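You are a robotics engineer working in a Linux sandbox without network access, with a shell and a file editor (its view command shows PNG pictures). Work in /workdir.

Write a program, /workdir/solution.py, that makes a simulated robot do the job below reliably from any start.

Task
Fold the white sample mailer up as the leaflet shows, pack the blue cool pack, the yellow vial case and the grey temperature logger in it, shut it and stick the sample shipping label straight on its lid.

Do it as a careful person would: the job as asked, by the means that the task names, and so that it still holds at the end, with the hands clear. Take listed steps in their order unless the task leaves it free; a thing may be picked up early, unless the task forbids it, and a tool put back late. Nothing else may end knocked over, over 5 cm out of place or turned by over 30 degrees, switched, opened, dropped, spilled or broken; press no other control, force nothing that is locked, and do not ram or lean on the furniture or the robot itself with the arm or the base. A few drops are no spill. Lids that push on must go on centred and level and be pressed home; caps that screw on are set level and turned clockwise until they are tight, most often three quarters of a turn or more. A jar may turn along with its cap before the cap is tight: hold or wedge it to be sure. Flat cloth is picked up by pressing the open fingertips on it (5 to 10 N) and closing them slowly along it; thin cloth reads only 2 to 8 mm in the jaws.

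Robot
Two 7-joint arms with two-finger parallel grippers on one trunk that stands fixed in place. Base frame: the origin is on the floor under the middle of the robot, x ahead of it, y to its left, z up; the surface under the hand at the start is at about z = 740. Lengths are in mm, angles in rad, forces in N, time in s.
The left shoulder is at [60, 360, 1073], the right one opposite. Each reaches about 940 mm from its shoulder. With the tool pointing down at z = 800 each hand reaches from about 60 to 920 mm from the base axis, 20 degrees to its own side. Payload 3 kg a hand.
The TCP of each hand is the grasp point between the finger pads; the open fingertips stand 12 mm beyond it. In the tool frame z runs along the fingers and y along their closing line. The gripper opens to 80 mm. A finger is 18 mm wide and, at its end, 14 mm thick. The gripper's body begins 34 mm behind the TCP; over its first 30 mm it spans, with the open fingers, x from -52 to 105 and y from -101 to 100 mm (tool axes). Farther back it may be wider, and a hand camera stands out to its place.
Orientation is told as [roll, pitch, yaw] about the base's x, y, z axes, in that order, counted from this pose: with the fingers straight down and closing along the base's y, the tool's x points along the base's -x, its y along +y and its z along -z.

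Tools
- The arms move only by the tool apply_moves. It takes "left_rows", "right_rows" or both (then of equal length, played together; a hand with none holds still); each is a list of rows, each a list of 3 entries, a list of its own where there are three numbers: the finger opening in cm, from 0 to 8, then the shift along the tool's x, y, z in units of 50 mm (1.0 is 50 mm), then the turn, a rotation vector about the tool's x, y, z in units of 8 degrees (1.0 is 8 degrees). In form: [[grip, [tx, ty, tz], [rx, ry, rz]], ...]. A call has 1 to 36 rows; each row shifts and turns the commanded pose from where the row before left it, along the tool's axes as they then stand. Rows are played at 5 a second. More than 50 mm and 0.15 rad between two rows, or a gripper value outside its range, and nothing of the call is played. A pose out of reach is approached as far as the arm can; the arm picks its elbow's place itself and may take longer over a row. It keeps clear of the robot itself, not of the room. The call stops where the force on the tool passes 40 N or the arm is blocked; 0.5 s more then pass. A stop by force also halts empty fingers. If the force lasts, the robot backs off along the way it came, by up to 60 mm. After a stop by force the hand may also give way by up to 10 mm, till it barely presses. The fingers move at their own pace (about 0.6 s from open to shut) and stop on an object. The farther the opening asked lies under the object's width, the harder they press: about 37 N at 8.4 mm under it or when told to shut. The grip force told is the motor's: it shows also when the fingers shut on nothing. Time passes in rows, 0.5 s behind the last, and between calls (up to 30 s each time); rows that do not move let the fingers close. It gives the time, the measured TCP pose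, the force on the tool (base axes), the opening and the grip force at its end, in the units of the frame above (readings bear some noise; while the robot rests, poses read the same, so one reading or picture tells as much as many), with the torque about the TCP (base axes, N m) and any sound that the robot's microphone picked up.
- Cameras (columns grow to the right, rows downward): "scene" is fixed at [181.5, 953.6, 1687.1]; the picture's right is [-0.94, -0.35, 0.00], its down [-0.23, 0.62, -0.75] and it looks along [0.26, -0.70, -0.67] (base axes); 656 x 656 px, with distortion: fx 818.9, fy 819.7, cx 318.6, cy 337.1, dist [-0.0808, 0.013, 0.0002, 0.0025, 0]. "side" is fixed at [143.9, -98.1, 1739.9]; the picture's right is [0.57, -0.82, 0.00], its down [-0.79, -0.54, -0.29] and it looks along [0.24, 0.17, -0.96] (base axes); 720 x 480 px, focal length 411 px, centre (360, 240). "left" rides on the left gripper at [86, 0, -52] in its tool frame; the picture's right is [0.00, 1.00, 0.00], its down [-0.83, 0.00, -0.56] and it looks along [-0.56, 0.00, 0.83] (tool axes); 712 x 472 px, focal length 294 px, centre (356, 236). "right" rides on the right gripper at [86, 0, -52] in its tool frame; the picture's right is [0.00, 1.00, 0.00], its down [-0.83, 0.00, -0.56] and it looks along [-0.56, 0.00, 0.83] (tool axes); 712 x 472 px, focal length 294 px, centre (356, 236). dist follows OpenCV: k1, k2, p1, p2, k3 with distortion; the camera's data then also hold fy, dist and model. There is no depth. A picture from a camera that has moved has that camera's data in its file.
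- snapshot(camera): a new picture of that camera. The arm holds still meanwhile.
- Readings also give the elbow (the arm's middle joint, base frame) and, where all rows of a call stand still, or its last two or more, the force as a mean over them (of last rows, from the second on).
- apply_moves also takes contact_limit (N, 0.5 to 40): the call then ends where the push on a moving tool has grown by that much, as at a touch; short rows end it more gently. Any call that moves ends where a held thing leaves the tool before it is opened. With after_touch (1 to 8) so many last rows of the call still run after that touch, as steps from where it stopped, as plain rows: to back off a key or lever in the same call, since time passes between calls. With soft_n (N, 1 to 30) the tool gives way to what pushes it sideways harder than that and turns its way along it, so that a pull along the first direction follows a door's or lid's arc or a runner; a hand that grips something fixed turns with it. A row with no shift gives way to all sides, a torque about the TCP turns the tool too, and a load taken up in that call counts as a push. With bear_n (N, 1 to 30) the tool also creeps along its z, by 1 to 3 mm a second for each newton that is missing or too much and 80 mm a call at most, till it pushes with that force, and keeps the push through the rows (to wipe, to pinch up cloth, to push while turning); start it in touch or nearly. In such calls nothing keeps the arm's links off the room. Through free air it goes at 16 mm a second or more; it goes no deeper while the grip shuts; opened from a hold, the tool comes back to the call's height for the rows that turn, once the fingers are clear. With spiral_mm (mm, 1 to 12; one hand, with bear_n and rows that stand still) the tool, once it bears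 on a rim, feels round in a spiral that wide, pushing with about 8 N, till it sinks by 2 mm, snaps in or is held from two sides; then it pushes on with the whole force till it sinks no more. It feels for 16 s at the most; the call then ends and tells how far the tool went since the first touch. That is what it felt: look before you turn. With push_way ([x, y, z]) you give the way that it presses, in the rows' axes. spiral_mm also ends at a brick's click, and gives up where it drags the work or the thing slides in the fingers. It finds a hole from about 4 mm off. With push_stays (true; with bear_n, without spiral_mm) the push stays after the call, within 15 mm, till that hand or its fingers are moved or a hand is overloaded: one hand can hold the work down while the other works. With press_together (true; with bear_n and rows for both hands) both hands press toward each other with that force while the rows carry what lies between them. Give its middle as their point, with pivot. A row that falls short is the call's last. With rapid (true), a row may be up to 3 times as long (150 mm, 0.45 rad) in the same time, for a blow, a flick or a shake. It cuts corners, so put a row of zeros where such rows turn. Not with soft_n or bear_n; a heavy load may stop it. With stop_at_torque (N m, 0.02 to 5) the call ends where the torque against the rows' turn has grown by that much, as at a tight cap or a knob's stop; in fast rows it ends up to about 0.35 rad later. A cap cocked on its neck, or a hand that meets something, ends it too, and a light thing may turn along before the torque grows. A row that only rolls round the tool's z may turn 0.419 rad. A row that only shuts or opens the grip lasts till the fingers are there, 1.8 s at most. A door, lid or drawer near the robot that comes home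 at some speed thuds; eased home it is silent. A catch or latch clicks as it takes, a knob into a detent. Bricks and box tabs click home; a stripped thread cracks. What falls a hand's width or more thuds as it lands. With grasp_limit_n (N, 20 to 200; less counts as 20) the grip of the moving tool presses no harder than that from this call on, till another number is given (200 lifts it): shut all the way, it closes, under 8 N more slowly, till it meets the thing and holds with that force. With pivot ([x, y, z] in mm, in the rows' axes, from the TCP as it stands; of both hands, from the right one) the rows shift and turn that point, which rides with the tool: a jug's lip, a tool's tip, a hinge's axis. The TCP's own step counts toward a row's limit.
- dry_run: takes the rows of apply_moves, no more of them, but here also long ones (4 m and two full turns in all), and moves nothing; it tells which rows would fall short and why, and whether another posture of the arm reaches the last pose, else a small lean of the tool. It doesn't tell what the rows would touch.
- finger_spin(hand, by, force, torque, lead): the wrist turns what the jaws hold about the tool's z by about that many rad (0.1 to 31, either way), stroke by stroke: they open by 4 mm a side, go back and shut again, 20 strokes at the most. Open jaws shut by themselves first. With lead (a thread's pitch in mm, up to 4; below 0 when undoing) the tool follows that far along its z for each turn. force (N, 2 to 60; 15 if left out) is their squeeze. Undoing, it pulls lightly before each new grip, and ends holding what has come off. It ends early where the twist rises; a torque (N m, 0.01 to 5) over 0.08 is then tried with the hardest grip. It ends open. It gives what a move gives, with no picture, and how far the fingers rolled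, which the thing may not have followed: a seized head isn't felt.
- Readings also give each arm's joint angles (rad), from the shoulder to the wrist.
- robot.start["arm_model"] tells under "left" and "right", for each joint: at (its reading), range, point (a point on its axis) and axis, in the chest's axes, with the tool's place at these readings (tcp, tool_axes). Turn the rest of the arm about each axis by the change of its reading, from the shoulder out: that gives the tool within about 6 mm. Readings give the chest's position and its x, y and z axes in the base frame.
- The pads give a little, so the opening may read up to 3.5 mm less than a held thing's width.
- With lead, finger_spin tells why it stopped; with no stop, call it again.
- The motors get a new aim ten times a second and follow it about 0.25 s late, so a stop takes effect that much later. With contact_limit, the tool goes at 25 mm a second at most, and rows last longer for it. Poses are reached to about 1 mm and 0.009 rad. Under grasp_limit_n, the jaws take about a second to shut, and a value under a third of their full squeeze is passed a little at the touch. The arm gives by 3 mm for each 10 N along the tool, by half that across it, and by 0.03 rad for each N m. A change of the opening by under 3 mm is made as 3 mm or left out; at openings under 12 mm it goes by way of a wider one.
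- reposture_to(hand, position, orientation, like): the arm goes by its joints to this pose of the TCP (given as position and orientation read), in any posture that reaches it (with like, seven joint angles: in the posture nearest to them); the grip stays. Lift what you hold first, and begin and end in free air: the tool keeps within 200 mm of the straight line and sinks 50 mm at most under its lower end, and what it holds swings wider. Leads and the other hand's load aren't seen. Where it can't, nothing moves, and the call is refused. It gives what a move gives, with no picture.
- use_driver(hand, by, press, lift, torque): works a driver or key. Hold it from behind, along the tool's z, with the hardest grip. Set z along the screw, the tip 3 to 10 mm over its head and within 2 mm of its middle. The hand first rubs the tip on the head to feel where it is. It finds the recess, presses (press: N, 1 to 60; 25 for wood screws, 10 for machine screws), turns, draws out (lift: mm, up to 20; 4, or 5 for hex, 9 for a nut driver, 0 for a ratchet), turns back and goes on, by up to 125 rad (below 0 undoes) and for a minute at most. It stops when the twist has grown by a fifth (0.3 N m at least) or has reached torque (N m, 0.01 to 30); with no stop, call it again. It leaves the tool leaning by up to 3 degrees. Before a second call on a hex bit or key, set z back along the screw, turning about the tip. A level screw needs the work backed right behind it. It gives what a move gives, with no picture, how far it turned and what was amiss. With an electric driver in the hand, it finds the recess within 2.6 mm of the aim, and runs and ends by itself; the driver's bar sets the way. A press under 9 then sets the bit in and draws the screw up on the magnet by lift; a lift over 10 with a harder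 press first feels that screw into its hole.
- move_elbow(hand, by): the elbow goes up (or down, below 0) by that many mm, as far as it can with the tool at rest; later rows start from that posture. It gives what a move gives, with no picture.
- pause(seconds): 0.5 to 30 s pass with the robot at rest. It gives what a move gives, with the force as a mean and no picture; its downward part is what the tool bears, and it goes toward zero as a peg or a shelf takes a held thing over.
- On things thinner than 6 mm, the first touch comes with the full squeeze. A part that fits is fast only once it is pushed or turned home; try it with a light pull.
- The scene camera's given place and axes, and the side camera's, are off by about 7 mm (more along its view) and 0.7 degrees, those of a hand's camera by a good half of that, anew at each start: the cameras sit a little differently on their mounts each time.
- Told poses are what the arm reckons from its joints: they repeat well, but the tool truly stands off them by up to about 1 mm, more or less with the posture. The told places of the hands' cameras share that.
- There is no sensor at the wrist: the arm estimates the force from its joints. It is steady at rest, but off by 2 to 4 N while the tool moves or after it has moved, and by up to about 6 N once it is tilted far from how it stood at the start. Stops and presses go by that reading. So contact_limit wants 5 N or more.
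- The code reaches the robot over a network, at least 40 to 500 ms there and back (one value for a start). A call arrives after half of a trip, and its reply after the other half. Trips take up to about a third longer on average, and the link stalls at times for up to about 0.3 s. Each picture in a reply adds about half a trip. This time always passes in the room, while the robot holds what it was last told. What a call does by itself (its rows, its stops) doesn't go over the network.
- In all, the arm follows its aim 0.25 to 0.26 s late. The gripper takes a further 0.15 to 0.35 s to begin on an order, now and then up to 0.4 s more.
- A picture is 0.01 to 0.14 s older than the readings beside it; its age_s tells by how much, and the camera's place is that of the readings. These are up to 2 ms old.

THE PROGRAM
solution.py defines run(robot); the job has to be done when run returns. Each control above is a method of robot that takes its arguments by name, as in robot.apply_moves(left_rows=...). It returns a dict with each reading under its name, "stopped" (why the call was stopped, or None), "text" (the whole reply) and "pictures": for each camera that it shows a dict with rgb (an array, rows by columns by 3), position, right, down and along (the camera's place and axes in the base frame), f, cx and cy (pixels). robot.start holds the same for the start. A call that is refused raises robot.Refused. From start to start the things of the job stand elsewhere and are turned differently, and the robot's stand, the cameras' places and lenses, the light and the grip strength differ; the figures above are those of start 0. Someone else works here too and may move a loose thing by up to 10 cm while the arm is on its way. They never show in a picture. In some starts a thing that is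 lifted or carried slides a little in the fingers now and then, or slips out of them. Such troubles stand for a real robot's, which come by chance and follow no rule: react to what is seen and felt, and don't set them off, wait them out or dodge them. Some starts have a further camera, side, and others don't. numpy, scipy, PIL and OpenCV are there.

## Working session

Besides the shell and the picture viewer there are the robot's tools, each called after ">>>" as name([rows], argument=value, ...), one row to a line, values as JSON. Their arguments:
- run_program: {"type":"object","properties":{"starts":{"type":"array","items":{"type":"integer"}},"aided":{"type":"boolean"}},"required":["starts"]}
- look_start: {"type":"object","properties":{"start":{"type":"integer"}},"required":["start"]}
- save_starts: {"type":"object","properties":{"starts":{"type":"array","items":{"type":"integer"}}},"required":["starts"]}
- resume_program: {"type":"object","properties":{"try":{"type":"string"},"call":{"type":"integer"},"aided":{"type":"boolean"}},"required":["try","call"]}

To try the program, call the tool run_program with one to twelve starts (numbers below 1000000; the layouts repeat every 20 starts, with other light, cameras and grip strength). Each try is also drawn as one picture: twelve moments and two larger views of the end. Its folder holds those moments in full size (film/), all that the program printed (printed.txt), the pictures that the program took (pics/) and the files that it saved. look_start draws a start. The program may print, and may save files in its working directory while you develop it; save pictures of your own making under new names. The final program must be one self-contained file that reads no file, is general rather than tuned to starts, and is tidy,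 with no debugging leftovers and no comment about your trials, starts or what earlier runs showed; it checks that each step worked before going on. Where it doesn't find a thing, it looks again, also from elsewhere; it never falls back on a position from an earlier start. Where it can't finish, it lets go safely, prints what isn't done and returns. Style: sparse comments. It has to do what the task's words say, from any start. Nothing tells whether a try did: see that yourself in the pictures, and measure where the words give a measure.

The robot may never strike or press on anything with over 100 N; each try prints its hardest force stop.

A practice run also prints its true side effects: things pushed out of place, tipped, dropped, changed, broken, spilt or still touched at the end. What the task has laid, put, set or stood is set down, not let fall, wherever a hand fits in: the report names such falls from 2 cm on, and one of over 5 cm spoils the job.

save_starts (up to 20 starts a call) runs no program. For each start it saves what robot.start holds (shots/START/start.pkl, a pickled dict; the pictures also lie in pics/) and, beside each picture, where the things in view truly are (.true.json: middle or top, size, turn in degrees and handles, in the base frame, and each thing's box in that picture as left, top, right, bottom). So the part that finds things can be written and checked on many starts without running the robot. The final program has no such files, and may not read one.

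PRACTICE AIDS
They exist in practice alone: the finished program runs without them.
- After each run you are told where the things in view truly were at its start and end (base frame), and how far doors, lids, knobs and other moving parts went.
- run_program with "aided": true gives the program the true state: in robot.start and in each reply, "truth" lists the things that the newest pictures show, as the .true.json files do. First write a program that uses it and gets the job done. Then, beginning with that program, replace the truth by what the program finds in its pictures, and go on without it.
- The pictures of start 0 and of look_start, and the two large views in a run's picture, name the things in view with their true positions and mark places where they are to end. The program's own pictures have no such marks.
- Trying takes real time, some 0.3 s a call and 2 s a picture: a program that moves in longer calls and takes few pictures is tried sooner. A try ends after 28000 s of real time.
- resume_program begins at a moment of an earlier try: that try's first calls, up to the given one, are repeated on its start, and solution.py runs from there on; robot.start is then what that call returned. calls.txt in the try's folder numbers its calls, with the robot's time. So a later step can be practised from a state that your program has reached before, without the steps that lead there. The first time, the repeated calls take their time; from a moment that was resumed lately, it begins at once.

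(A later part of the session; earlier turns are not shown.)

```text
truly, parts that move: white sample mailer left inner wall turns from 90 (shut) to 0 (open) degrees: 0 at the start, 0 to 111.4 on the way, 93.8 at the end; white sample mailer left back ear turns from 90 (shut) to 0 (open) degrees: 0 at the start, -1.8 to 146 on the way, 89.5 at the end; white sample mailer left wall top turns from 90 (shut) to 0 (open) degrees: 0 at the start, 0 to 85.6 on the way, 85.5 at the end; white sample mailer left outer wall turns from 90 (shut) to 0 (open) degrees: -0 at the start, -0 to 90.4 on the way, 89.5 at the end; white sample mailer left lid wing turns from 90 (shut) to 0 (open) degrees: 0 at the start, 0 to 172 on the way, 99.9 at the end; white sample mailer right lid wing turns from 90 (shut) to 0 (open) degrees: 0 at the start, 0 to 158.5 on the way, 93.4 at the end; white sample mailer right back ear turns from 90 (shut) to 0 (open) degrees: 0 at the start, -1.8 to 134.4 on the way, 89.5 at the end; white sample mailer left front ear turns from 90 (shut) to 0 (open) degrees: -0 at the start, -0.5 to 146.3 on the way, 89.5 at the end
DONE

start 135: the program ran to its end; ended at 1345 s after 538 calls; force stops 0; side effects: none; picture: runs/095_start135/film.png
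truly, at the start (base frame, mm): white sample mailer middle [542.0, -59.0, 741.0], turned -105.0 degrees; blue cool pack middle [492.0, 252.0, 748.0], turned -171.0 degrees; white sample mailer inside top [546.0, -60.0, 743.0], turned -105.0 degrees; yellow vial case middle [753.0, 144.0, 749.0], turned 7.0 degrees; grey temperature logger middle [512.0, -347.0, 748.0], turned 4.0 degrees; sample shipping label middle [775.0, -297.0, 815.0], turned -116.0 degrees; white sample mailer right inner wall middle [494.0, -239.0, 741.0], turned to 0.0 degrees (shut 90.0, open 0.0); white sample mailer left inner wall middle [590.0, 122.0, 741.0], turned to 0.0 degrees (shut 90.0, open 0.0); white sample mailer right wall top middle [502.0, -208.0, 741.0], turned to 0.0 degrees (shut 90.0, open 0.0); white sample mailer left wall top middle [582.0, 91.0, 741.0], turned to 0.0 degrees (shut 90.0, open 0.0); white sample mailer right outer wall middle [511.0, -177.0, 741.0], turned to -0.0 degrees (shut 90.0, open 0.0); white sample mailer right back ear middle [594.0, -191.0, 741.0], turned to 0.0 degrees (shut 90.0, open 0.0); white sample mailer left outer wall middle [574.0, 60.0, 741.0], turned to -0.0 degrees (shut 90.0, open 0.0); white sample mailer left front ear middle [490.0, 74.0, 741.0], turned to -0.0 degrees (shut 90.0, open 0.0); white sample mailer left back ear middle [653.0, 31.0, 741.0], turned to 0.0 degrees (shut 90.0, open 0.0); white sample mailer right front ear middle [431.0, -148.0, 741.0], turned to -0.0 degrees (shut 90.0, open 0.0)
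truly, at the end (base frame, mm): white sample mailer middle [491.0, -30.0, 741.0], turned -91.0 degrees; blue cool pack middle [488.0, 13.0, 751.0], turned 178.0 degrees; white sample mailer inside top [495.0, -30.0, 743.0], turned -91.0 degrees; yellow vial case middle [488.0, -77.0, 752.0], turned -1.0 degrees; grey temperature logger middle [493.0, -34.0, 751.0], turned -1.0 degrees; sample shipping label middle [486.0, -50.0, 799.0], turned -90.0 degrees; white sample mailer left wall top middle [493.0, 60.0, 800.0], turned to 88.9 degrees (shut 90.0, open 0.0); white sample mailer right wall top middle [490.0, -121.0, 800.0], turned to 89.4 degrees (shut 90.0, open 0.0); white sample mailer left lid wing middle [493.0, 48.0, 776.0], turned to 100.4 degrees (shut 90.0, open 0.0); white sample mailer left outer wall middle [493.0, 63.0, 771.0], turned to 89.5 degrees (shut 90.0, open 0.0); white sample mailer left front ear middle [461.0, 60.0, 769.0], turned to 89.5 degrees (shut 90.0, open 0.0); white sample mailer right lid wing middle [491.0, -110.0, 776.0], turned to 95.1 degrees (shut 90.0, open 0.0); white sample mailer left inner wall middle [493.0, 56.0, 771.0], turned to 90.4 degrees (shut 90.0, open 0.0); white sample mailer right outer wall middle [490.0, -124.0, 771.0], turned to 89.5 degrees (shut 90.0, open 0.0); white sample mailer right front ear middle [458.0, -120.0, 769.0], turned to 89.5 degrees (shut 90.0, open 0.0); white sample mailer right inner wall middle [490.0, -117.0, 771.0], turned to 89.9 degrees (shut 90.0, open 0.0)
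truly, parts that move: white sample mailer right inner wall turns from 90 (shut) to 0 (open) degrees: 0 at the start, 0 to 107.3 on the way, 89.9 at the end; white sample mailer left inner wall turns from 90 (shut) to 0 (open) degrees: 0 at the start, 0 to 108.4 on the way, 90.4 at the end; white sample mailer right wall top turns from 90 (shut) to 0 (open) degrees: 0 at the start, -0.2 to 89.6 on the way, 89.4 at the end; white sample mailer left wall top turns from 90 (shut) to 0 (open) degrees: 0 at the start, 0 to 89.7 on the way, 88.9 at the end; white sample mailer right outer wall turns from 90 (shut) to 0 (open) degrees: -0 at the start, -0 to 90.4 on the way, 89.5 at the end; white sample mailer right back ear turns from 90 (shut) to 0 (open) degrees: 0 at the start, -2 to 137.7 on the way, 89.5 at the end; white sample mailer left outer wall turns from 90 (shut) to 0 (open) degrees: -0 at the start, -0 to 90.4 on the way, 89.5 at the end; white sample mailer left front ear turns from 90 (shut) to 0 (open) degrees: -0 at the start, -0.4 to 147.3 on the way, 89.5 at the end
DONE

start 136: the program ran to its end; ended at 1397 s after 701 calls; force stops 0; side effects: none; picture: runs/095_start136/film.png
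truly, at the start (base frame, mm): white sample mailer middle [650.0, -53.0, 741.0], turned 125.0 degrees; blue cool pack middle [537.0, 243.0, 748.0], turned 101.0 degrees; white sample mailer inside top [647.0, -55.0, 743.0], turned 125.0 degrees; yellow vial case middle [817.0, 65.0, 749.0], turned -72.0 degrees; grey temperature logger middle [517.0, -356.0, 748.0], turned -107.0 degrees; sample shipping label middle [654.0, -437.0, 815.0], turned -64.0 degrees; white sample mailer tuck flap middle [445.0, -195.0, 741.0], turned to -0.0 degrees (shut 90.0, open 0.0); white sample mailer left lid wing middle [569.0, -235.0, 741.0], turned to 0.0 degrees (shut 90.0, open 0.0); white sample mailer lid middle [511.0, -150.0, 741.0], turned to -0.0 degrees (shut 90.0, open 0.0); white sample mailer left back ear middle [647.0, -195.0, 741.0], turned to 0.0 degrees (shut 90.0, open 0.0); label feeder middle [693.0, -419.0, 777.0], turned -64.0 degrees; white sample mailer right inner wall middle [544.0, 100.0, 741.0], turned to 0.0 degrees (shut 90.0, open 0.0); white sample mailer back wall middle [580.0, -102.0, 741.0], turned to -0.0 degrees (shut 90.0, open 0.0); white sample mailer right lid wing middle [452.0, -65.0, 741.0], turned to 0.0 degrees (shut 90.0, open 0.0); white sample mailer right front ear middle [654.0, 89.0, 741.0], turned to -0.0 degrees (shut 90.0, open 0.0); white sample mailer right wall top middle [562.0, 74.0, 741.0], turned to 0.0 degrees (shut 90.0, open 0.0)
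truly, at the end (base frame, mm): white sample mailer middle [495.0, -29.0, 741.0], turned -88.0 degrees; blue cool pack middle [492.0, 16.0, 751.0], turned -179.0 degrees; white sample mailer inside top [499.0, -29.0, 743.0], turned -88.0 degrees; yellow vial case middle [494.0, -77.0, 752.0], turned 3.0 degrees; grey temperature logger middle [491.0, -31.0, 751.0], turned -179.0 degrees; sample shipping label middle [493.0, -52.0, 799.0], turned -88.0 degrees; white sample mailer left wall top middle [492.0, 61.0, 799.0], turned to 93.7 degrees (shut 90.0, open 0.0); white sample mailer right wall top middle [499.0, -120.0, 800.0], turned to 89.3 degrees (shut 90.0, open 0.0); white sample mailer left lid wing middle [493.0, 51.0, 776.0], turned to 94.3 degrees (shut 90.0, open 0.0); white sample mailer left outer wall middle [492.0, 64.0, 771.0], turned to 89.5 degrees (shut 90.0, open 0.0); white sample mailer right lid wing middle [499.0, -109.0, 776.0], turned to 96.1 degrees (shut 90.0, open 0.0); white sample mailer left front ear middle [460.0, 59.0, 769.0], turned to 89.5 degrees (shut 90.0, open 0.0); white sample mailer right outer wall middle [499.0, -123.0, 771.0], turned to 89.5 degrees (shut 90.0, open 0.0); white sample mailer left inner wall middle [492.0, 57.0, 771.0], turned to 85.5 degrees (shut 90.0, open 0.0); white sample mailer right front ear middle [467.0, -121.0, 769.0], turned to 89.5 degrees (shut 90.0, open 0.0); white sample mailer right inner wall middle [499.0, -116.0, 771.0], turned to 90.0 degrees (shut 90.0, open 0.0)
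truly, parts that move: white sample mailer tuck flap turns from 90 (shut) to 0 (open) degrees: -0 at the start, -0 to 113.2 on the way, 88 at the end; white sample mailer left lid wing turns from 90 (shut) to 0 (open) degrees: 0 at the start, 0 to 172 on the way, 94.3 at the end; white sample mailer lid turns from 90 (shut) to 0 (open) degrees: -0 at the start, -3.2 to 91.5 on the way, 91.5 at the end; white sample mailer left back ear turns from 90 (shut) to 0 (open) degrees: 0 at the start, -1.6 to 140.5 on the way, 89.5 at the end; white sample mailer right inner wall turns from 90 (shut) to 0 (open) degrees: 0 at the start, 0 to 106.3 on the way, 90 at the end; white sample mailer back wall turns from 90 (shut) to 0 (open) degrees: -0 at the start, -0 to 91.3 on the way, 90.9 at the end; white sample mailer right lid wing turns from 90 (shut) to 0 (open) degrees: 0 at the start, 0 to 161.7 on the way, 96.1 at the end; white sample mailer right front ear turns from 90 (shut) to 0 (open) degrees: -0 at the start, -0 to 146.4 on the way, 89.5 at the end
DONE

start 137: the program ran to its end; ended at 1164 s after 542 calls; force stops 0; side effects: none; picture: runs/095_start137/film.png
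truly, at the start (base frame, mm): white sample mailer middle [437.0, 33.0, 741.0], turned -90.0 degrees; blue cool pack middle [693.0, 344.0, 748.0], turned 105.0 degrees; white sample mailer inside top [441.0, 33.0, 743.0], turned -90.0 degrees; yellow vial case middle [604.0, 224.0, 749.0], turned 27.0 degrees; grey temperature logger middle [412.0, -343.0, 748.0], turned 36.0 degrees; sample shipping label middle [666.0, -287.0, 815.0], turned -73.0 degrees; white sample mailer left back ear middle [522.0, 148.0, 741.0], turned to 0.0 degrees (shut 90.0, open 0.0); white sample mailer left lid wing middle [608.0, 136.0, 741.0], turned to 0.0 degrees (shut 90.0, open 0.0); white sample mailer left inner wall middle [438.0, 220.0, 741.0], turned to 0.0 degrees (shut 90.0, open 0.0); white sample mailer left wall top middle [438.0, 188.0, 741.0], turned to 0.0 degrees (shut 90.0, open 0.0); white sample mailer left outer wall middle [437.0, 156.0, 741.0], turned to -0.0 degrees (shut 90.0, open 0.0); white sample mailer right inner wall middle [437.0, -153.0, 741.0], turned to 0.0 degrees (shut 90.0, open 0.0); white sample mailer right wall top middle [437.0, -121.0, 741.0], turned to 0.0 degrees (shut 90.0, open 0.0); label feeder middle [707.0, -274.0, 777.0], turned -73.0 degrees; white sample mailer right back ear middle [521.0, -82.0, 741.0], turned to 0.0 degrees (shut 90.0, open 0.0); white sample mailer right outer wall middle [437.0, -89.0, 741.0], turned to -0.0 degrees (shut 90.0, open 0.0)
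truly, at the end (base frame, mm): white sample mailer middle [566.0, 115.0, 741.0], turned -87.0 degrees; white sample mailer inside top [570.0, 115.0, 743.0], turned -87.0 degrees; yellow vial case middle [566.0, 67.0, 752.0], turned 3.0 degrees; grey temperature logger middle [564.0, 113.0, 751.0], turned 2.0 degrees; sample shipping label middle [565.0, 94.0, 799.0], turned -87.0 degrees; white sample mailer left wall top middle [562.0, 205.0, 800.0], turned to 88.2 degrees (shut 90.0, open 0.0); white sample mailer right wall top middle [571.0, 25.0, 800.0], turned to 87.6 degrees (shut 90.0, open 0.0); white sample mailer left lid wing middle [563.0, 193.0, 776.0], turned to 99.5 degrees (shut 90.0, open 0.0); white sample mailer left outer wall middle [562.0, 208.0, 771.0], turned to 89.5 degrees (shut 90.0, open 0.0); white sample mailer left front ear middle [530.0, 203.0, 769.0], turned to 89.5 degrees (shut 90.0, open 0.0); white sample mailer left inner wall middle [562.0, 201.0, 771.0], turned to 91.1 degrees (shut 90.0, open 0.0); white sample mailer right lid wing middle [571.0, 35.0, 776.0], turned to 94.7 degrees (shut 90.0, open 0.0); white sample mailer right outer wall middle [571.0, 21.0, 771.0], turned to 89.5 degrees (shut 90.0, open 0.0); white sample mailer right front ear middle [539.0, 23.0, 769.0], turned to 89.5 degrees (shut 90.0, open 0.0); white sample mailer right inner wall middle [571.0, 29.0, 771.0], turned to 91.7 degrees (shut 90.0, open 0.0); white sample mailer left back ear middle [593.0, 206.0, 769.0], turned to 89.5 degrees (shut 90.0, open 0.0)
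truly, parts that move: white sample mailer left back ear turns from 90 (shut) to 0 (open) degrees: 0 at the start, -1.4 to 147.7 on the way, 89.5 at the end; white sample mailer left lid wing turns from 90 (shut) to 0 (open) degrees: 0 at the start, 0 to 172 on the way, 99.5 at the end; white sample mailer left inner wall turns from 90 (shut) to 0 (open) degrees: 0 at the start, 0 to 110.2 on the way, 91.1 at the end; white sample mailer left wall top turns from 90 (shut) to 0 (open) degrees: 0 at the start, 0 to 89.6 on the way, 88.2 at the end; white sample mailer left outer wall turns from 90 (shut) to 0 (open) degrees: -0 at the start, -0 to 90.4 on the way, 89.5 at the end; white sample mailer right inner wall turns from 90 (shut) to 0 (open) degrees: 0 at the start, 0 to 110.7 on the way, 91.7 at the end; white sample mailer right wall top turns from 90 (shut) to 0 (open) degrees: 0 at the start, -0.2 to 90 on the way, 87.6 at the end; white sample mailer right back ear turns from 90 (shut) to 0 (open) degrees: 0 at the start, -1.4 to 134.5 on the way, 89.5 at the end
DONE

start 139: the program ran to its end; ended at 1116 s after 529 calls; force stops 0; side effects: none; picture: runs/095_start139/film.png
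truly, at the start (base frame, mm): white sample mailer middle [460.0, -79.0, 741.0], turned -113.0 degrees; blue cool pack middle [451.0, 214.0, 748.0], turned -174.0 degrees; white sample mailer inside top [463.0, -81.0, 743.0], turned -113.0 degrees; yellow vial case middle [619.0, 245.0, 749.0], turned 21.0 degrees; grey temperature logger middle [472.0, -433.0, 748.0], turned -126.0 degrees; sample shipping label middle [618.0, -394.0, 815.0], turned -78.0 degrees; white sample mailer right inner wall middle [386.0, -251.0, 741.0], turned to 0.0 degrees (shut 90.0, open 0.0); white sample mailer right back ear middle [492.0, -218.0, 741.0], turned to 0.0 degrees (shut 90.0, open 0.0); white sample mailer right wall top middle [399.0, -222.0, 741.0], turned to 0.0 degrees (shut 90.0, open 0.0); white sample mailer right outer wall middle [411.0, -192.0, 741.0], turned to -0.0 degrees (shut 90.0, open 0.0); white sample mailer right lid wing middle [576.0, -241.0, 741.0], turned to 0.0 degrees (shut 90.0, open 0.0); label feeder middle [660.0, -385.0, 777.0], turned -78.0 degrees; white sample mailer right front ear middle [337.0, -152.0, 741.0], turned to -0.0 degrees (shut 90.0, open 0.0); white sample mailer back wall middle [538.0, -113.0, 741.0], turned to -0.0 degrees (shut 90.0, open 0.0); white sample mailer lid middle [615.0, -146.0, 741.0], turned to -0.0 degrees (shut 90.0, open 0.0); white sample mailer left inner wall middle [533.0, 93.0, 741.0], turned to 0.0 degrees (shut 90.0, open 0.0)
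truly, at the end (base frame, mm): white sample mailer middle [490.0, -3.0, 741.0], turned -91.0 degrees; blue cool pack middle [487.0, 42.0, 751.0], turned 178.0 degrees; white sample mailer inside top [494.0, -3.0, 743.0], turned -91.0 degrees; yellow vial case middle [488.0, -51.0, 752.0], turned 1.0 degrees; sample shipping label middle [487.0, -24.0, 799.0], turned -91.0 degrees; white sample mailer left wall top middle [491.0, 87.0, 800.0], turned to 89.0 degrees (shut 90.0, open 0.0); white sample mailer right wall top middle [488.0, -93.0, 800.0], turned to 89.9 degrees (shut 90.0, open 0.0); white sample mailer left lid wing middle [492.0, 76.0, 776.0], turned to 98.9 degrees (shut 90.0, open 0.0); white sample mailer left outer wall middle [492.0, 91.0, 771.0], turned to 89.5 degrees (shut 90.0, open 0.0); white sample mailer right lid wing middle [489.0, -84.0, 776.0], turned to 93.4 degrees (shut 90.0, open 0.0); white sample mailer left front ear middle [460.0, 88.0, 769.0], turned to 89.5 degrees (shut 90.0, open 0.0); white sample mailer left inner wall middle [491.0, 84.0, 771.0], turned to 90.3 degrees (shut 90.0, open 0.0); white sample mailer right outer wall middle [488.0, -96.0, 771.0], turned to 89.5 degrees (shut 90.0, open 0.0); white sample mailer right front ear middle [456.0, -92.0, 769.0], turned to 89.5 degrees (shut 90.0, open 0.0); white sample mailer right inner wall middle [488.0, -89.0, 771.0], turned to 89.4 degrees (shut 90.0, open 0.0); white sample mailer left back ear middle [523.0, 87.0, 769.0], turned to 89.5 degrees (shut 90.0, open 0.0)
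truly, parts that move: white sample mailer right inner wall turns from 90 (shut) to 0 (open) degrees: 0 at the start, 0 to 106.1 on the way, 89.4 at the end; white sample mailer right back ear turns from 90 (shut) to 0 (open) degrees: 0 at the start, -2 to 135.5 on the way, 89.5 at the end; white sample mailer right wall top turns from 90 (shut) to 0 (open) degrees: 0 at the start, -0.2 to 90.1 on the way, 89.9 at the end; white sample mailer right outer wall turns from 90 (shut) to 0 (open) degrees: -0 at the start, -0 to 90.1 on the way, 89.5 at the end; white sample mailer right lid wing turns from 90 (shut) to 0 (open) degrees: 0 at the start, 0 to 161.3 on the way, 93.4 at the end; white sample mailer right front ear turns from 90 (shut) to 0 (open) degrees: -0 at the start, -0 to 146.8 on the way, 89.5 at the end; white sample mailer back wall turns from 90 (shut) to 0 (open) degrees: -0 at the start, -0 to 91.3 on the way, 90.9 at the end; white sample mailer lid turns from 90 (shut) to 0 (open) degrees: -0 at the start, -1.5 to 91.5 on the way, 91.5 at the end
DONE
```

```bash
cd /workdir; cat lg.sh; for s in 123 126 131; do bash sum.sh 095_start$s | sed 's/; the commanded pose.*//'; done
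```

```text
# usage: lg.sh run keep-regex [angles to keep]
f=$(ls -d /workdir/runs/$1* | head -1)/log.txt
python3 - "$f" "$2" "$3" <<'PY'
import sys,re
keep=sys.argv[3].split()
for l in open(sys.argv[1]):
    l=re.sub(r' +',' ',l.rstrip()).replace('[ ','[').replace(' ]',']')
    m=re.match(r' ?(?:\[|! )(\d+)',l); n=int(m[1]) if m else globals().get('n',0)
    sel=sys.argv[2]
    if re.fullmatch(r'\d+-\d+',sel):
        a,b=map(int,sel.split('-'))
        if not a<=n<=b: continue
    elif not re.search(sel,l): continue
    if keep: l=re.sub(r' ([a-z]+)=-?\d+',lambda m:m[0] if m[1] in keep else '',l)
    if 'E' not in keep: l=re.sub(r' e\[[^\]]*\]','',l)
    l=re.sub(r'(\d)\.0?(?=[ \]])',r'\1',l)
    print(l[:200])
PY
== runs/095_start123
 |-1:SURVEY 450.8 [574.5 -62. -71.6] start [543.8 0. -90.] home [543.8 65. -90.]  |0: |1:   77 |2: 77,35 |3: 78,1 |4:  76,72,85,87 |5: 76,65,80,89 |6: 32 |7: 78,77,15,3,-1 lfe:87/76
   ! 268 stopped in row 2 (right hand): force at 40 N
 81,90,90,88,89 lfe:87/70
   fit reach 14 worth 0.32 [537. 45.5 -93.8]
   fit reach 154 worth 0.52 [530.4 14. -112.]
   fit reach 14 worth 0.53 [530.4 14.8 -111.]
 65,77,19,89,90 rfe:89/71 rbe:92/78 rw:19/31  rfe:89/71 rbe:92/78
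   ! 364 stopped in row 20 (right hand): force at 40 N
  locking the right wall: stopped in row 20 (right hand): force at 40 N
   ! 366 stopped in row 2 (right hand): force at 48 N
 62,77,2,90,90 rfe:89/76 rbe:92/78
  GIVEUP locking the right wall locking the right wall failed 4 times
== runs/095_start126
 |-1:SURVEY 401.9 [579.5 -151.8 -80.1] start [495. 0. -90.] home [495. 5. -90.]  |0:
   ! 53 stopped in row 8 (right hand): force at 40 N
  clearing the bench: the load slipped out of the fingers
 |1:   77 |2: 77,36 |3: 78,1 |4:
   ! 161 left hand OOR: row 19 (row 19: the arm would meet the other arm; short by 5.0 mm and 0.0 rad)
   ! 163 left hand OOR: row 11 (row 11: joint 6, 7 at its end (1 is at the shoulder); short by 10.0 mm and 0.017 rad)
   ! 164 left hand OOR: row 1 (row 1: joint 6, 7 at its end (1 is at the shoulder); short by 29.0 mm and 0.052 rad)
  folding the left ears: out of reach, approached as far as the arm can: row 1 (row 1: joint 6, 7 at its end (1 is at the shoulder);
   ! 165 left hand OOR: row 1 (row 1: joint 6, 7 at its end (1 is at the shoulder); short by 6.0 mm and 0.017 rad)
   ! 166 left hand OOR: row 1 (row 1: joint 6, 7 at its end (1 is at the shoulder); short by 11.0 mm and 0.017 rad)
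   ! 178 left hand OOR: row 1 (row 1: joint 6, 7 at its end (1 is at the shoulder); short by 28.0 mm and 0.0 rad)
 78,70,85,75 |5: 77,62,83,86 |6: 27 |7: 89,91,89,90,89 lfe:75/64 |8: 1 lfe:75/66 1 1  1
  GIVEUP creasing the left wall creasing the left wall failed 4 times fly.r1 fold_ear.l6 fold_ear.l7 back_out.l7 retreat.l7 fly.l7
== runs/095_start131
 |-1:SURVEY 350.9 [460.5 -38.6 265.6] start [444. 0. -90.] home [509. 25. -90.]  |0: |1:   77 |2: 77,37 |3: 78,1 |4:  77,72,87,85 |5: 76,73,86,88 |6: 30 |7:
   ! 232 stopped in row 20 (right hand): force at 56 N
  locking the right wall: stopped in row 20 (right hand): force at 56 N
   ! 234 stopped in row 3 (right hand): force at 61 N
 73,76,68,-0,-0 rw:68/41  rw:68/41
   ! 284 stopped in row 11 (right hand): force at 41 N
   fit reach 14 worth 0.60 [507.1 44.3 -96.8]
   fit reach 154 worth 0.66 [508.8 54.9 -97.5]
 77,76,43,24,-0 rfe:88/69  rfe:88/69
   ! 347 stopped in row 20 (right hand): force at 40 N
  locking the right wall: stopped in row 20 (right hand): force at 40 N
 66,74,32,37,0 rfe:88/69 77,77,13,37,1 lfe:85/74
  GIVEUP locking the right wall locking the right wall failed 4 times fly.r6 release.r6
```

```bash
cd /workdir; ./lg.sh 095_start123 "212-275" "fw bw row rwt riw"
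```

```text
[213 roll_side:1185] r[279.1 -20.1 223.1] F[-2 2 0] g80 | box [-1.2 0.1 1] y-0.1 t0 fw=76 riw=1
[214 hold_ears:1158] l[-117 -0.9 90.9] F[0 1 -1] g80 | box [-1.2 0.1 1] y-0.1 t0 bw=66 fw=76
[215 hold_ears:1160] l[-91.4 4.9 70.2] F[1 -1 9] g80 | box [-1.2 0.1 2] y-0.1 t0 bw=66 fw=76
[216 hold_ears:1161] l[-92.8 1.1 65.4] F[-2 3 12] g44 | box [-1.2 0.1 1] y-0.1 t0 bw=88 fw=85
[217 hold_ears:1163] l[-92.5 0.9 64.7] F[-2 3 9] g38 | box [-0.2 -0.9 1] y-0.1 t0 bw=89 fw=86
[218 bear:335] l[-92.6 0.7 63.8] F[-1 2 14] g37 | box [-0.2 -0.9 1] y-0.1 t0 bw=89 fw=87
[219 roll_side:1189] l[-92.4 0.7 63.8] F[-1 1 13] g37 r[283.1 -8.2 139] F[1 1 1] g80 | box [-0.2 -0.9 1] y-0.1 t0 bw=89 fw=87 riw=1
[220 roll_side:1191] l[-92.3 0.7 63.8] F[-1 1 14] g37 r[264.5 -8.3 48.7] F[1 3 1] g80 | box [-0.2 -0.9 1] y-0.1 t0 bw=89 fw=87 riw=1 rwt=1
[221 roll_side:1192] l[-92.1 0.6 63.8] F[0 1 14] g37 r[149.5 -7.8 121.9] F[2 3 -2] g80 | box [-0.2 -0.9 1] y-0.1 t0 bw=90 riw=1 rwt=1
[222 roll_side:1193] l[-91.9 0.6 63.7] F[-1 1 14] g37 r[105.4 -8.1 45.4] F[0 4 0] g80 | box [-0.2 -0.9 1] y-0.1 t0 riw=1 row=18 rwt=1
[223 roll_side:1195] l[-91.8 0.6 63.7] F[-1 1 14] g37 r[80.4 -8.2 45.3] F[0 4 0] g32 | box [-0.2 -0.9 1] y-0.1 t0 fw=87 row=19 rwt=1
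[224 roll_side:1198] l[-91.8 0.6 63.7] F[-1 1 14] g37 r[79.4 -7.9 31.3] F[1 3 2] g36 | box [-0.2 -0.9 1] y-0.1 t0 fw=87 row=19 rwt=1
[225 roll_side:1198] l[-91.7 0.6 63.7] F[-1 1 14] g37 r[84.6 -8.3 32.8] F[0 2 -1] g24 | box [-0.2 -0.9 1] y-0.1 t0 riw=1 row=19 rwt=1
[226 roll_side:1198] l[-91.7 0.4 63.7] F[-1 0 14] g37 r[90.9 -7.9 34.3] F[-3 4 -1] g3 | box [-0.2 -0.9 2] y-0.1 t0 riw=1 row=20 rwt=1
[227 roll_side:1198] l[-91.4 0.8 63.3] F[1 1 15] g37 r[90.5 -7.6 32.6] F[0 1 10] g3 | box [-0.2 -0.9 1] y-0.1 t0 riw=1 row=21 rwt=1
[228 roll_side:1198] l[-91.6 1.6 63.3] F[1 2 15] g37 r[90.8 -5.5 28.7] F[-2 4 14] g3 | box [-0.2 -0.9 1] y-0.1 t0 riw=1 row=23 rwt=1
[229 roll_side:1198] l[-91.6 1.1 63.4] F[0 0 13] g37 r[90.9 -5.4 28.9] F[-1 2 1] g18 | box [-0.2 -0.9 1] y-0.1 t0 riw=1 row=22 rwt=1
[230 roll_side:1198] l[-91.6 0.3 63.5] F[0 0 14] g37 r[92.5 -7.8 17.1] F[1 2 0] g18 | box [-0.2 -0.9 1] y-0.1 t0 riw=1 row=5 rwt=1
[231 roll_side:1198] l[-93.1 -0 63.4] F[-2 -1 14] g37 r[92.3 -7.5 33.1] F[-1 2 -7] g3 | box [2.8 -0.9 9] y-0.1 t4 riw=1 row=13 rwt=1
[232 roll_side:1198] l[-91.5 0.2 63.8] F[1 0 14] g37 r[92.5 -8 27.4] F[-1 1 -2] g3 | box [2.8 -0.9 6] y-0.1 t3 riw=1 row=12 rwt=1
[233 roll_side:1198] l[-90.5 0.2 63.7] F[2 0 14] g37 r[92.1 -7.7 21.6] F[0 2 0] g3 | box [2.8 -0.9 3] y-0.1 t1 riw=1 row=12 rwt=1
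[234 roll_side:1198] l[-90.7 0.2 63.6] F[2 0 13] g37 r[92.1 -7.8 21.8] F[0 2 0] g18 | box [2.8 -0.9 2] y-0.1 t1 riw=1 row=12 rwt=1
[235 roll_side:1198] l[-90.5 -0 63.6] F[2 0 14] g37 r[92.5 -8 16.9] F[0 2 2] g18 | box [2.8 -0.9 1] y-0.1 t0 riw=1 row=6 rwt=1
[236 roll_side:1198] l[-93.9 0.1 63.3] F[-2 -1 15] g37 r[92.7 -7.6 33] F[3 2 -6] g3 | box [2.8 0.1 9] y-0.1 t5 riw=1 row=9 rwt=1
[237 roll_side:1198] l[-92.4 0.3 63.7] F[0 0 14] g37 r[92.5 -7.9 26.9] F[2 2 -2] g3 | box [2.8 -0.9 6] y-0.1 t3 riw=1 row=10 rwt=1
[238 roll_side:1198] l[-90.9 0.4 63.4] F[2 1 14] g37 r[92.9 -7.5 21.3] F[4 -1 0] g3 | box [2.8 0.1 3] y-0.1 t1 riw=1 row=10 rwt=1
[239 roll_side:1198] l[-90.9 0.4 63.4] F[2 1 14] g37 r[91.9 -7.5 21.7] F[0 1 0] g18 | box [2.8 0.1 3] y-0.1 t1 riw=1 row=10 rwt=1
[240 roll_side:1198] l[-90.5 0.3 63.4] F[3 1 14] g37 r[92.2 -7.7 17.3] F[1 1 4] g18 | box [2.8 0.1 1] y-0.1 t0 riw=1 row=6 rwt=1
[241 roll_side:1202] l[-91.3 0.4 63.3] F[1 1 14] g37 r[92.7 -8.3 34] F[1 3 -3] g30 | box [2.8 0.1 2] y-0.1 t0 riw=1 row=10 rwt=1
[242 roll_side:1203] l[-91.4 0.5 63.3] F[2 1 12] g37 r[279.1 -19.3 223.1] F[0 2 -1] g80 | box [2.8 0.1 2] y-0.1 t0 bw=91 fw=90
[243 ease:347] l[-92 -1 82.4] F[0 2 -2] g38 | box [1.8 -0.9 1] y0.9 t0 bw=78 fw=77
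[244 roll_side:1208] l[-191.6 -0.8 160.7] F[2 1 0] g44 | box [1.8 -0.9 1] y0.9 t0 riw=1
[245 both_sides:784] r[138.5 -21.2 211.2] F[0 3 1] g80 | box [1.8 -0.9 1] y0.9 t0
[246 fly:325] l[-191.3 -0.3 280.2] F[0 1 0] g44 | box [1.8 -0.9 1] y0.9 t0 fw=77 riw=1 row=14 rwt=1
 fly 247 l 0.3 -0.1 -0 2.5 0.6 0.5 -1.4 -> 0.3 -0.2 -0 2.5 0.4 0.7 -1.3 both_sides look
[249 fly:330] l[-139.6 -22 211.3] F[-1 1 0] g80 | box [1.8 -0.9 1] y0.9 t0 riw=1 rwt=1
 = 0.76 [543.1 62.9 -89.1] err [-0.1 -0.1] 0.1 lfe:87/76
[252 roll_side:1185] r[280 -20.5 222.6] F[0 2 -2] g80 | box [-0.1 -0.1 1] y0.1 t0 riw=1
[253 hold_ears:1158] l[-116.4 -1.3 90.8] F[0 1 0] g80 | box [-0.1 -0.1 1] y0.1 t0 bw=78 fw=77
[254 hold_ears:1160] l[-91.2 -0.7 68.4] F[1 0 5] g80 | box [-0.1 -0.1 2] y0.1 t0 bw=78 fw=77
[255 hold_ears:1161] l[-91.5 1.5 65.1] F[0 4 12] g44 | box [0.9 -2.1 2] y0.1 t0 bw=90 fw=86
[256 bear:335] l[-91.5 1.6 64.9] F[0 4 14] g44 | box [0.9 -2.1 2] y0.1 t0 bw=90 fw=87
[257 roll_side:1189] l[-91.5 1.6 65] F[0 4 14] g44 r[298.7 -8.3 115.4] F[2 0 -2] g80 | box [0.9 -2.1 2] y0.1 t0 bw=90 fw=87 riw=1
[258 roll_side:1191] l[-91.5 1.6 64.9] F[-1 3 14] g44 r[278.7 -7.8 23.9] F[1 1 -1] g80 | box [0.9 -2.1 2] y0.1 t0 bw=90 fw=87 riw=1
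[259 roll_side:1192] l[-91.4 1.2 64.8] F[-2 2 14] g44 r[149.1 -7.6 119.8] F[4 2 -1] g80 | box [0.9 -2.1 2] y1.1 t0 riw=6 row=85 rwt=6
[260 roll_side:1193] l[-91.3 1 64.7] F[-1 1 14] g44 r[104.9 -8.3 44.9] F[1 3 3] g80 | box [0.9 -2.1 1] y1.1 t0 riw=67 row=87 rwt=76
[261 roll_side:1195] l[-91.2 1.1 64.7] F[-1 1 14] g44 r[81 -8 44.5] F[3 2 1] g32 | box [0.9 -2.1 1] y1.1 t0 riw=63 row=89 rwt=80
[262 roll_side:1198] l[-91.2 1.2 64.7] F[-1 1 14] g44 r[79.2 -8.2 29.9] F[0 1 1] g36 | box [0.9 -2.1 1] y1.1 t0 riw=63 row=88 rwt=87
[263 roll_side:1198] l[-91.3 1.3 64.6] F[-1 1 14] g44 r[84.8 -7.9 31.3] F[-2 1 -3] g24 | box [-0.1 -2.1 1] y0.1 t0 riw=71 row=89 rwt=91
[264 roll_side:1198] l[-90.6 1.4 64.6] F[0 2 14] g44 r[90.5 -8.3 33.5] F[-4 3 -1] g9 | box [-0.1 -2.1 1] y0.1 t0 riw=111 row=90 rwt=69
[265 roll_side:1198] l[-90.6 1.4 64.6] F[0 3 13] g44 r[90.5 -8.2 33.5] F[0 -3 16] g9 | box [-0.1 -2.1 1] y0.1 t0 riw=111 row=90 rwt=69
[266 roll_side:1198] l[-90.7 1.4 64.6] F[1 4 15] g44 r[90.3 -8.1 33.4] F[3 -8 29] g9 | box [-0.1 -2.1 1] y0.1 t0 riw=110 row=90 rwt=70
[267 roll_side:1198] l[-90.9 1.5 64.5] F[0 3 14] g44 r[90.5 -8 33.5] F[0 3 -1] g18 | box [-0.1 -2.1 2] y0.1 t0 riw=109 row=90 rwt=70
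 ! 268 stopped in row 2 (right hand): the force on the tool passed its limit at 40 N
[268 roll_side:1198] r[91.3 -7.8 29] F[1 3 3] g18 | box [-0.1 -2.1 1] y0.1 t0 riw=109 row=90 rwt=70
[269 bear:335] l[-90.8 2.6 65] F[-1 2 14] g44 | box [-0.1 -2.1 1] y0.1 t0 riw=109 row=90 rwt=70
[270 roll_side:1198] l[-91 2.6 64.9] F[-2 2 14] g44 r[91.2 -8.7 33.1] F[-1 3 -4] g9 | box [0.9 -2.1 3] y0.1 t1 riw=111 row=90 rwt=69
[271 roll_side:1198] l[-89.8 2.6 64.9] F[0 3 13] g44 r[91.6 -8.5 29.2] F[3 -1 7] g9 | box [1.9 -1.1 1] y0.1 t0 riw=110 row=90 rwt=70
[272 roll_side:1198] l[-89.7 2.8 64.9] F[0 2 13] g44 r[91.5 -8.5 29.2] F[6 -6 20] g9 | box [1.9 -1.1 1] y0.1 t0 riw=111 row=90 rwt=69
[273 roll_side:1198] l[-89.8 2.9 64.8] F[0 1 14] g44 r[91.5 -8.7 29.3] F[1 2 0] g18 | box [1.9 -2.1 2] y0.1 t0 riw=104 row=90 rwt=70
[274 roll_side:1198] l[-89.8 3.1 64.8] F[0 2 15] g44 r[89.9 -7.8 28.5] F[6 -7 29] g18 | box [1.9 -1.1 1] y0.1 t0 riw=103 row=90 rwt=71
[275 roll_side:1198] l[-90.5 2.8 64.4] F[-1 1 16] g44 r[91.2 -8.6 32.7] F[-2 4 -4] g9 | box [1.9 -1.1 3] y0.1 t1 riw=111 row=90 rwt=69
```

```bash
cd /workdir; ./lg.sh 095_start131 "205-240" "fw bw row rwt riw"
```

```text
[207 fly:330] l[-58.4 -76.5 136] F[-1 0 1] g40 | box [1.2 0 1] y0.4 t0 bw=73 fw=76
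[209 __init__:988] l[-58 -68 47.9] F[0 0 2] g40 | box [1.2 0 1] y0.4 t0 bw=73 fw=76
[210 __init__:989] l[-57.6 -68 47.3] F[0 0 2] g3 | box [1.2 0 2] y-0.6 t0 bw=73 fw=76
[211 crease_side:1146] l[16.4 -56.3 160.4] F[-1 -1 0] g3 | box [3.2 1 86] y0.4 t60 bw=73 fw=89
[212 dwell:247] | box [3.2 1 86] y0.4 t60 bw=73 fw=89
[213 crease_side:1148] l[-57.6 -57 49.9] F[0 0 0] g3 | box [3.2 -1 4] y0.4 t2 bw=72 fw=90
[214 release:1004] l[-57.8 -68.3 48.5] F[1 -1 1] g3 | box [2.2 -1 4] y-0.6 t1 bw=72 fw=76
[215 release:1005] l[-57.7 -68.5 48.1] F[1 -1 -1] g30 | box [2.2 -1 1] y-0.6 t0 bw=72 fw=76
[216 release:1006] l[-57.6 -78.8 147.9] F[0 -1 0] g30 | box [2.2 -1 1] y-0.6 t0 bw=72 fw=76
[217 both_sides:784] r[137.7 -22.4 212.5] F[-1 1 0] g80 | box [2.2 -1 1] y-0.6 t0 fw=76 riw=1 rwt=1
[218 fly:325] l[-58 -78.1 281.5] F[0 0 0] g30 | box [2.2 -1 1] y-0.6 t0 bw=72 fw=76 riw=1 row=28 rwt=1
 fly 219 l 0.4 -0.1 -0 2.6 0.6 0.5 -1.3 -> 0.4 -0.3 -0 2.6 0.4 0.6 -1.2 both_sides look
[221 fly:330] l[-139.2 -21.4 211.8] F[0 -1 0] g80 | box [2.2 -1 1] y-0.6 t0 riw=1 row=28 rwt=1
 = 0.80 [506.8 24.8 -89.7] err [0.8 0.2] -0.3
STEP 7 locking the right wall call 223
[224 roll_side:1185] r[279.3 -19.8 222.8] F[1 0 0] g80 | box [0.8 0.2 1] y-0.3 t0 riw=1 rwt=1
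[225 hold_ears:1158] l[-116.6 -1.1 92.4] F[-2 -4 -1] g80 | box [0.8 0.2 1] y-0.3 t0 bw=72 fw=76
[226 hold_ears:1160] l[-90.7 2.2 70.1] F[-2 -5 12] g80 | box [0.8 0.2 2] y-0.3 t0 bw=72 fw=76
[227 hold_ears:1161] l[-91.8 1 64.1] F[-4 -4 15] g43 | box [0.8 0.2 1] y-0.3 t0 bw=92 fw=89
[228 bear:335] l[-91.7 1 64.1] F[-4 -4 14] g43 | box [0.8 0.2 1] y-0.3 t0 bw=92 fw=89
[229 roll_side:1189] l[-91.5 0.7 64.2] F[-3 -5 12] g43 r[285.7 -8.5 138.3] F[0 2 1] g80 | box [0.8 0.2 1] y-0.3 t0 bw=92 fw=89 riw=1
[230 roll_side:1191] l[-91.3 0.7 64.1] F[-3 -4 14] g43 r[266.4 -7.8 46.5] F[0 1 0] g80 | box [0.8 0.2 1] y-0.3 t0 bw=92 fw=89 riw=1
[231 roll_side:1192] l[-100.1 3.7 64.3] F[-18 -1 13] g44 r[157.1 -8.4 121] F[20 -2 5] g75 | box [-20.2 0.3 5] y-0.3 t2 bw=92 fw=90 riw=9 rwt=8
 ! 232 stopped in row 20 (right hand): the force on the tool passed its limit at 56 N
[232 roll_side:1193] l[-93 1.9 64] F[-2 -3 5] g43 r[111.7 -6.8 70.9] F[0 1 3] g80 | box [-19.2 -4.7 1] y-3.3 t0 riw=10 row=71 rwt=96
[233 bear:335] l[-92.6 2 63.5] F[-4 -5 16] g43 | box [-18.2 -4.7 1] y-2.3 t0 riw=10 row=71 rwt=96
locking the right wall: stopped in row 20 (right hand): the force on the tool passed its limit at 56 N (the readings are from after the stop); the commanded pose is now the measured one
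 ! 234 stopped in row 3 (right hand): the force on the tool passed its limit at 61 N
[234 back_out:274] l[-93 3.1 64.5] F[-2 -4 6] g43 r[107.2 -4.8 71.5] F[0 0 7] g80 | box [-18.2 -3.7 1] y-2.3 t0 riw=10 row=75 rwt=93
[235 bear:335] l[-92.6 4.1 64.1] F[-2 -3 15] g43 | box [-18.2 -3.7 1] y-3.3 t0 riw=10 row=72 rwt=95
[236 retreat:828] l[-92.6 3.8 64.2] F[-2 -3 13] g43 r[109.8 -5.4 72] F[2 -1 0] g79 | box [-18.2 -3.7 1] y-3.3 t0 riw=8 row=73 rwt=95
[237 retreat:829] l[-92.6 3.7 64.2] F[-2 -3 13] g43 r[112.1 -6.7 130.1] F[-3 1 1] g80 | box [-18.2 -3.7 1] y-3.3 t0 bw=90 fw=86 riw=2 rwt=55
[238 retreat:830] l[-92.6 3.7 64.2] F[-2 -3 14] g43 r[110.4 -6.3 198.5] F[0 0 0] g80 | box [-18.2 -3.7 1] y-3.3 t0 bw=90 fw=86 riw=2
[239 back_out:274] l[-91.5 -0.3 64.5] F[-1 -6 12] g76 | box [-17.1 9.3 1] y-3.3 t0 bw=90 fw=72 riw=2
[240 back_out:274] l[-92.1 0.2 69.3] F[0 -4 0] g80 | box [-16.1 7.3 2] y-3.3 t0 bw=82 fw=72 riw=2
```

```bash
cd /workdir; ./lg.sh 095_start126 "150-185" "fw bw lfe lbe"; echo ....; grep -n "STEP" runs/095_start126/log.txt
```

```text
[151 fly:330] r[57.5 -76.3 136.4] F[1 -2 1] g40 | box [1.3 -0.1 2] y-0.1 t0 bw=78 fw=77
[153 __init__:988] r[58 -66.5 47.1] F[1 0 2] g40 | box [1.3 -0.1 2] y-0.1 t0 bw=78 fw=77
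[154 __init__:989] r[57.7 -66.9 46.8] F[1 -1 2] g3 | box [1.3 -0.1 2] y-0.1 t0 bw=78 fw=77
[155 steady:1000] r[57.6 -56.4 48] F[2 -2 12] g3 | box [2.3 -0.1 1] y-0.1 t0 bw=76 fw=90
[156 fold_ears:1123] l[-136.7 116.2 26.5] F[-3 1 0] g56 r[57.9 -56.3 47.8] F[2 -2 11] g3 | box [2.3 0.9 1] y-0.1 t0 bw=76 fw=90 lbe=4
[157 fold_ears:1124] Jl6:0.04 l[-112.3 28.7 33.5] F[-3 2 -1] g80 r[57.9 -56.4 47.8] F[2 -2 12] g3 | box [2.3 -0.1 1] y-0.1 t0 bw=71 fw=90 lbe=141
[158 dwell:247] r[57.9 -56.4 47.6] F[2 -2 12] g3 | box [2.3 -0.1 1] y-0.1 t0 bw=71 fw=90 lbe=140
[159 fold_ears:1126] Jl6:0.09 l[-159 -2.2 94.2] F[-2 0 -1] g80 r[57.8 -56.4 47.6] F[1 -1 11] g3 | box [2.3 -0.1 1] y-0.1 t0 fw=90 lbe=83
[160 fold_ears:1128] l[-126.8 -123.8 40.1] F[-1 1 0] g80 r[57.8 -56.4 47.5] F[1 -2 12] g3 | box [2.3 -0.1 1] y-0.1 t0 bw=70 fw=90
 ! 161 left hand OOR: row 19 (row 19: the arm would meet the other arm; short by 5 mm and 0 rad)
[161 fold_ears:1129] Jl6:0.04 l[-83.3 -66.6 39.9] F[-3 2 0] g80 r[57.8 -56.1 47.5] F[1 -2 10] g3 | box [2.3 0.9 1] y-1.1 t0 bw=70 fw=90 lbe=83 lfe=124
[162 dwell:247] r[58.1 -55.9 47.4] F[1 -2 10] g3 | box [2.3 0.9 1] y-0.1 t0 bw=70 fw=90 lbe=83 lfe=123
 ! 163 left hand OOR: row 11 (row 11: joint 6, 7 at its end (1 is at the shoulder); short by 10 mm and 0.017 rad)
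[163 fold_ears:1131] Jl6:0.01 l[-120.4 -76 140.2] F[-2 1 0] g80 r[58.1 -55.9 47.4] F[2 -2 11] g3 | box [2.3 0.9 1] y-0.1 t0 bw=70 fw=90 lbe=83 lfe=72
 ! 164 left hand OOR: row 1 (row 1: joint 6, 7 at its end (1 is at the shoulder); short by 29 mm and 0.052 rad)
[164 fold_ears:1132] Jl7:0.01 l[-128.4 -75.4 142.7] F[-1 0 1] g80 r[58 -55.9 47.4] F[2 -2 11] g3 | box [2.3 0.9 1] y-0.1 t0 bw=70 fw=90 lfe=72
folding the left ears: out of reach, approached as far as the arm can: row 1 (row 1: joint 6, 7 at its end (1 is at the shoulder); short by 29 mm and 0.052 rad)
 ! 165 left hand OOR: row 1 (row 1: joint 6, 7 at its end (1 is at the shoulder); short by 6 mm and 0.017 rad)
[165 back_out:274] Jl7:0.01 l[-132.9 -74.2 144.6] F[-1 0 0] g80 r[58 -55.9 47.4] F[1 -1 10] g3 | box [2.3 0.9 1] y-0.1 t0 bw=70 fw=90 lfe=72
 ! 166 left hand OOR: row 1 (row 1: joint 6, 7 at its end (1 is at the shoulder); short by 11 mm and 0.017 rad)
[166 retreat:830] Jl7:0.01 l[-132.4 -75.6 152] F[-1 1 0] g80 r[58 -55.9 47.4] F[1 -1 10] g3 | box [2.3 0.9 1] y-0.1 t0 bw=70 fw=90 lfe=72
[167 back_out:274] r[58 -56.9 47.2] F[1 0 1] g3 | box [2.3 -0.1 2] y-0.1 t0 bw=70 fw=90 lfe=72
[168 back_out:274] r[58.3 -59.5 47.7] F[1 -1 0] g3 | box [2.3 -0.1 2] y-0.1 t0 bw=70 fw=86 lfe=72
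[169 back_out:274] r[58.3 -63.1 47.2] F[0 0 1] g3 | box [2.3 -0.1 2] y-0.1 t0 bw=71 fw=82 lfe=72
[170 back_out:274] r[58.3 -66.5 46.5] F[1 0 0] g40 | box [2.2 -2.1 1] y-0.1 t0 bw=70 fw=77 lfe=72
[171 back_out:274] r[58 -66.9 64.1] F[1 0 1] g40 | box [2.2 -2.1 1] y-0.1 t0 bw=70 fw=77 lfe=72
[172 back_out:274] r[57.7 -66.1 81.8] F[1 -2 0] g40 | box [2.2 -2.1 1] y-0.1 t0 bw=70 fw=77 lfe=72
[173 back_out:274] r[57.9 -69.5 99.7] F[1 0 1] g40 | box [2.2 -2.1 1] y-0.1 t0 bw=70 fw=77 lfe=72
[174 back_out:274] r[57.6 -73.2 118.2] F[1 0 0] g40 | box [2.2 -2.1 1] y-0.1 t0 bw=70 fw=77 lbe=83 lfe=72
[175 back_out:274] r[58.4 -76.6 136.4] F[0 0 0] g40 | box [2.2 -2.1 1] y-0.1 t0 fw=77 lbe=83 lfe=72
[176 retreat:830] r[58.2 -77 200] F[0 0 0] g40 | box [2.2 -2.1 1] y-0.1 t0 fw=77 lbe=83 lfe=72
[177 both_sides:784] r[139.2 -20.9 211.6] F[0 0 0] g80 | box [2.2 -2.1 1] y-0.1 t0 fw=77 lbe=83 lfe=72
 ! 178 left hand OOR: row 1 (row 1: joint 6, 7 at its end (1 is at the shoulder); short by 28 mm and 0 rad)
[178 fly:325] Jl7:-0.00 l[-132.4 -75.7 156.3] F[-2 1 1] g80 | box [2.2 -2.1 1] y-0.1 t0 fw=77 lbe=83 lfe=72
 fly 179 l 0.5 -0.1 -0 2.6 0.6 0.4 -1.2 -> 0.5 -0.3 -0 2.6 0.4 0.6 -1 both_sides look
[181 fly:330] l[-139 -21.6 211.8] F[-2 1 1] g80 | box [2.2 -2.1 1] y-0.1 t0 lbe=83 lfe=72
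 = 0.80 [497.6 -1.2 -87.2] lbe=85 lfe=75 err [0.8 -0.7] 0.2
STEP 5 folding the right ears call 183
[184 fold_ears:1119] r[280.6 -20.4 221.4] F[-1 1 -1] g80 | box [0.8 -0.7 1] y0.2 t0 fw=77 lbe=83 lfe=72
[185 fly:325] l[-140.5 -21.1 279.5] F[-3 1 0] g80 | box [0.8 -0.7 1] y0.2 t0 lbe=83 lfe=72
 fly 186 l 0.8 0.4 -0 2.4 2.1 0.2 -2.9 -> -0.2 -0.4 0.9 2.6 1.1 0.6 -1.7 __init__ fold_ears
....
1:STEP -1 surveying the bench call 0
12:STEP 0 clearing the bench call 17
47:STEP 1 folding the front wall call 59
85:STEP 2 creasing the back wall call 104
109:STEP 3 folding the back wall call 131
123:STEP 4 folding the left ears call 146
164:STEP 5 folding the right ears call 183
189:STEP 6 creasing the right wall call 211
207:STEP 7 locking the right wall call 232
236:STEP 8 creasing the left wall call 261
```

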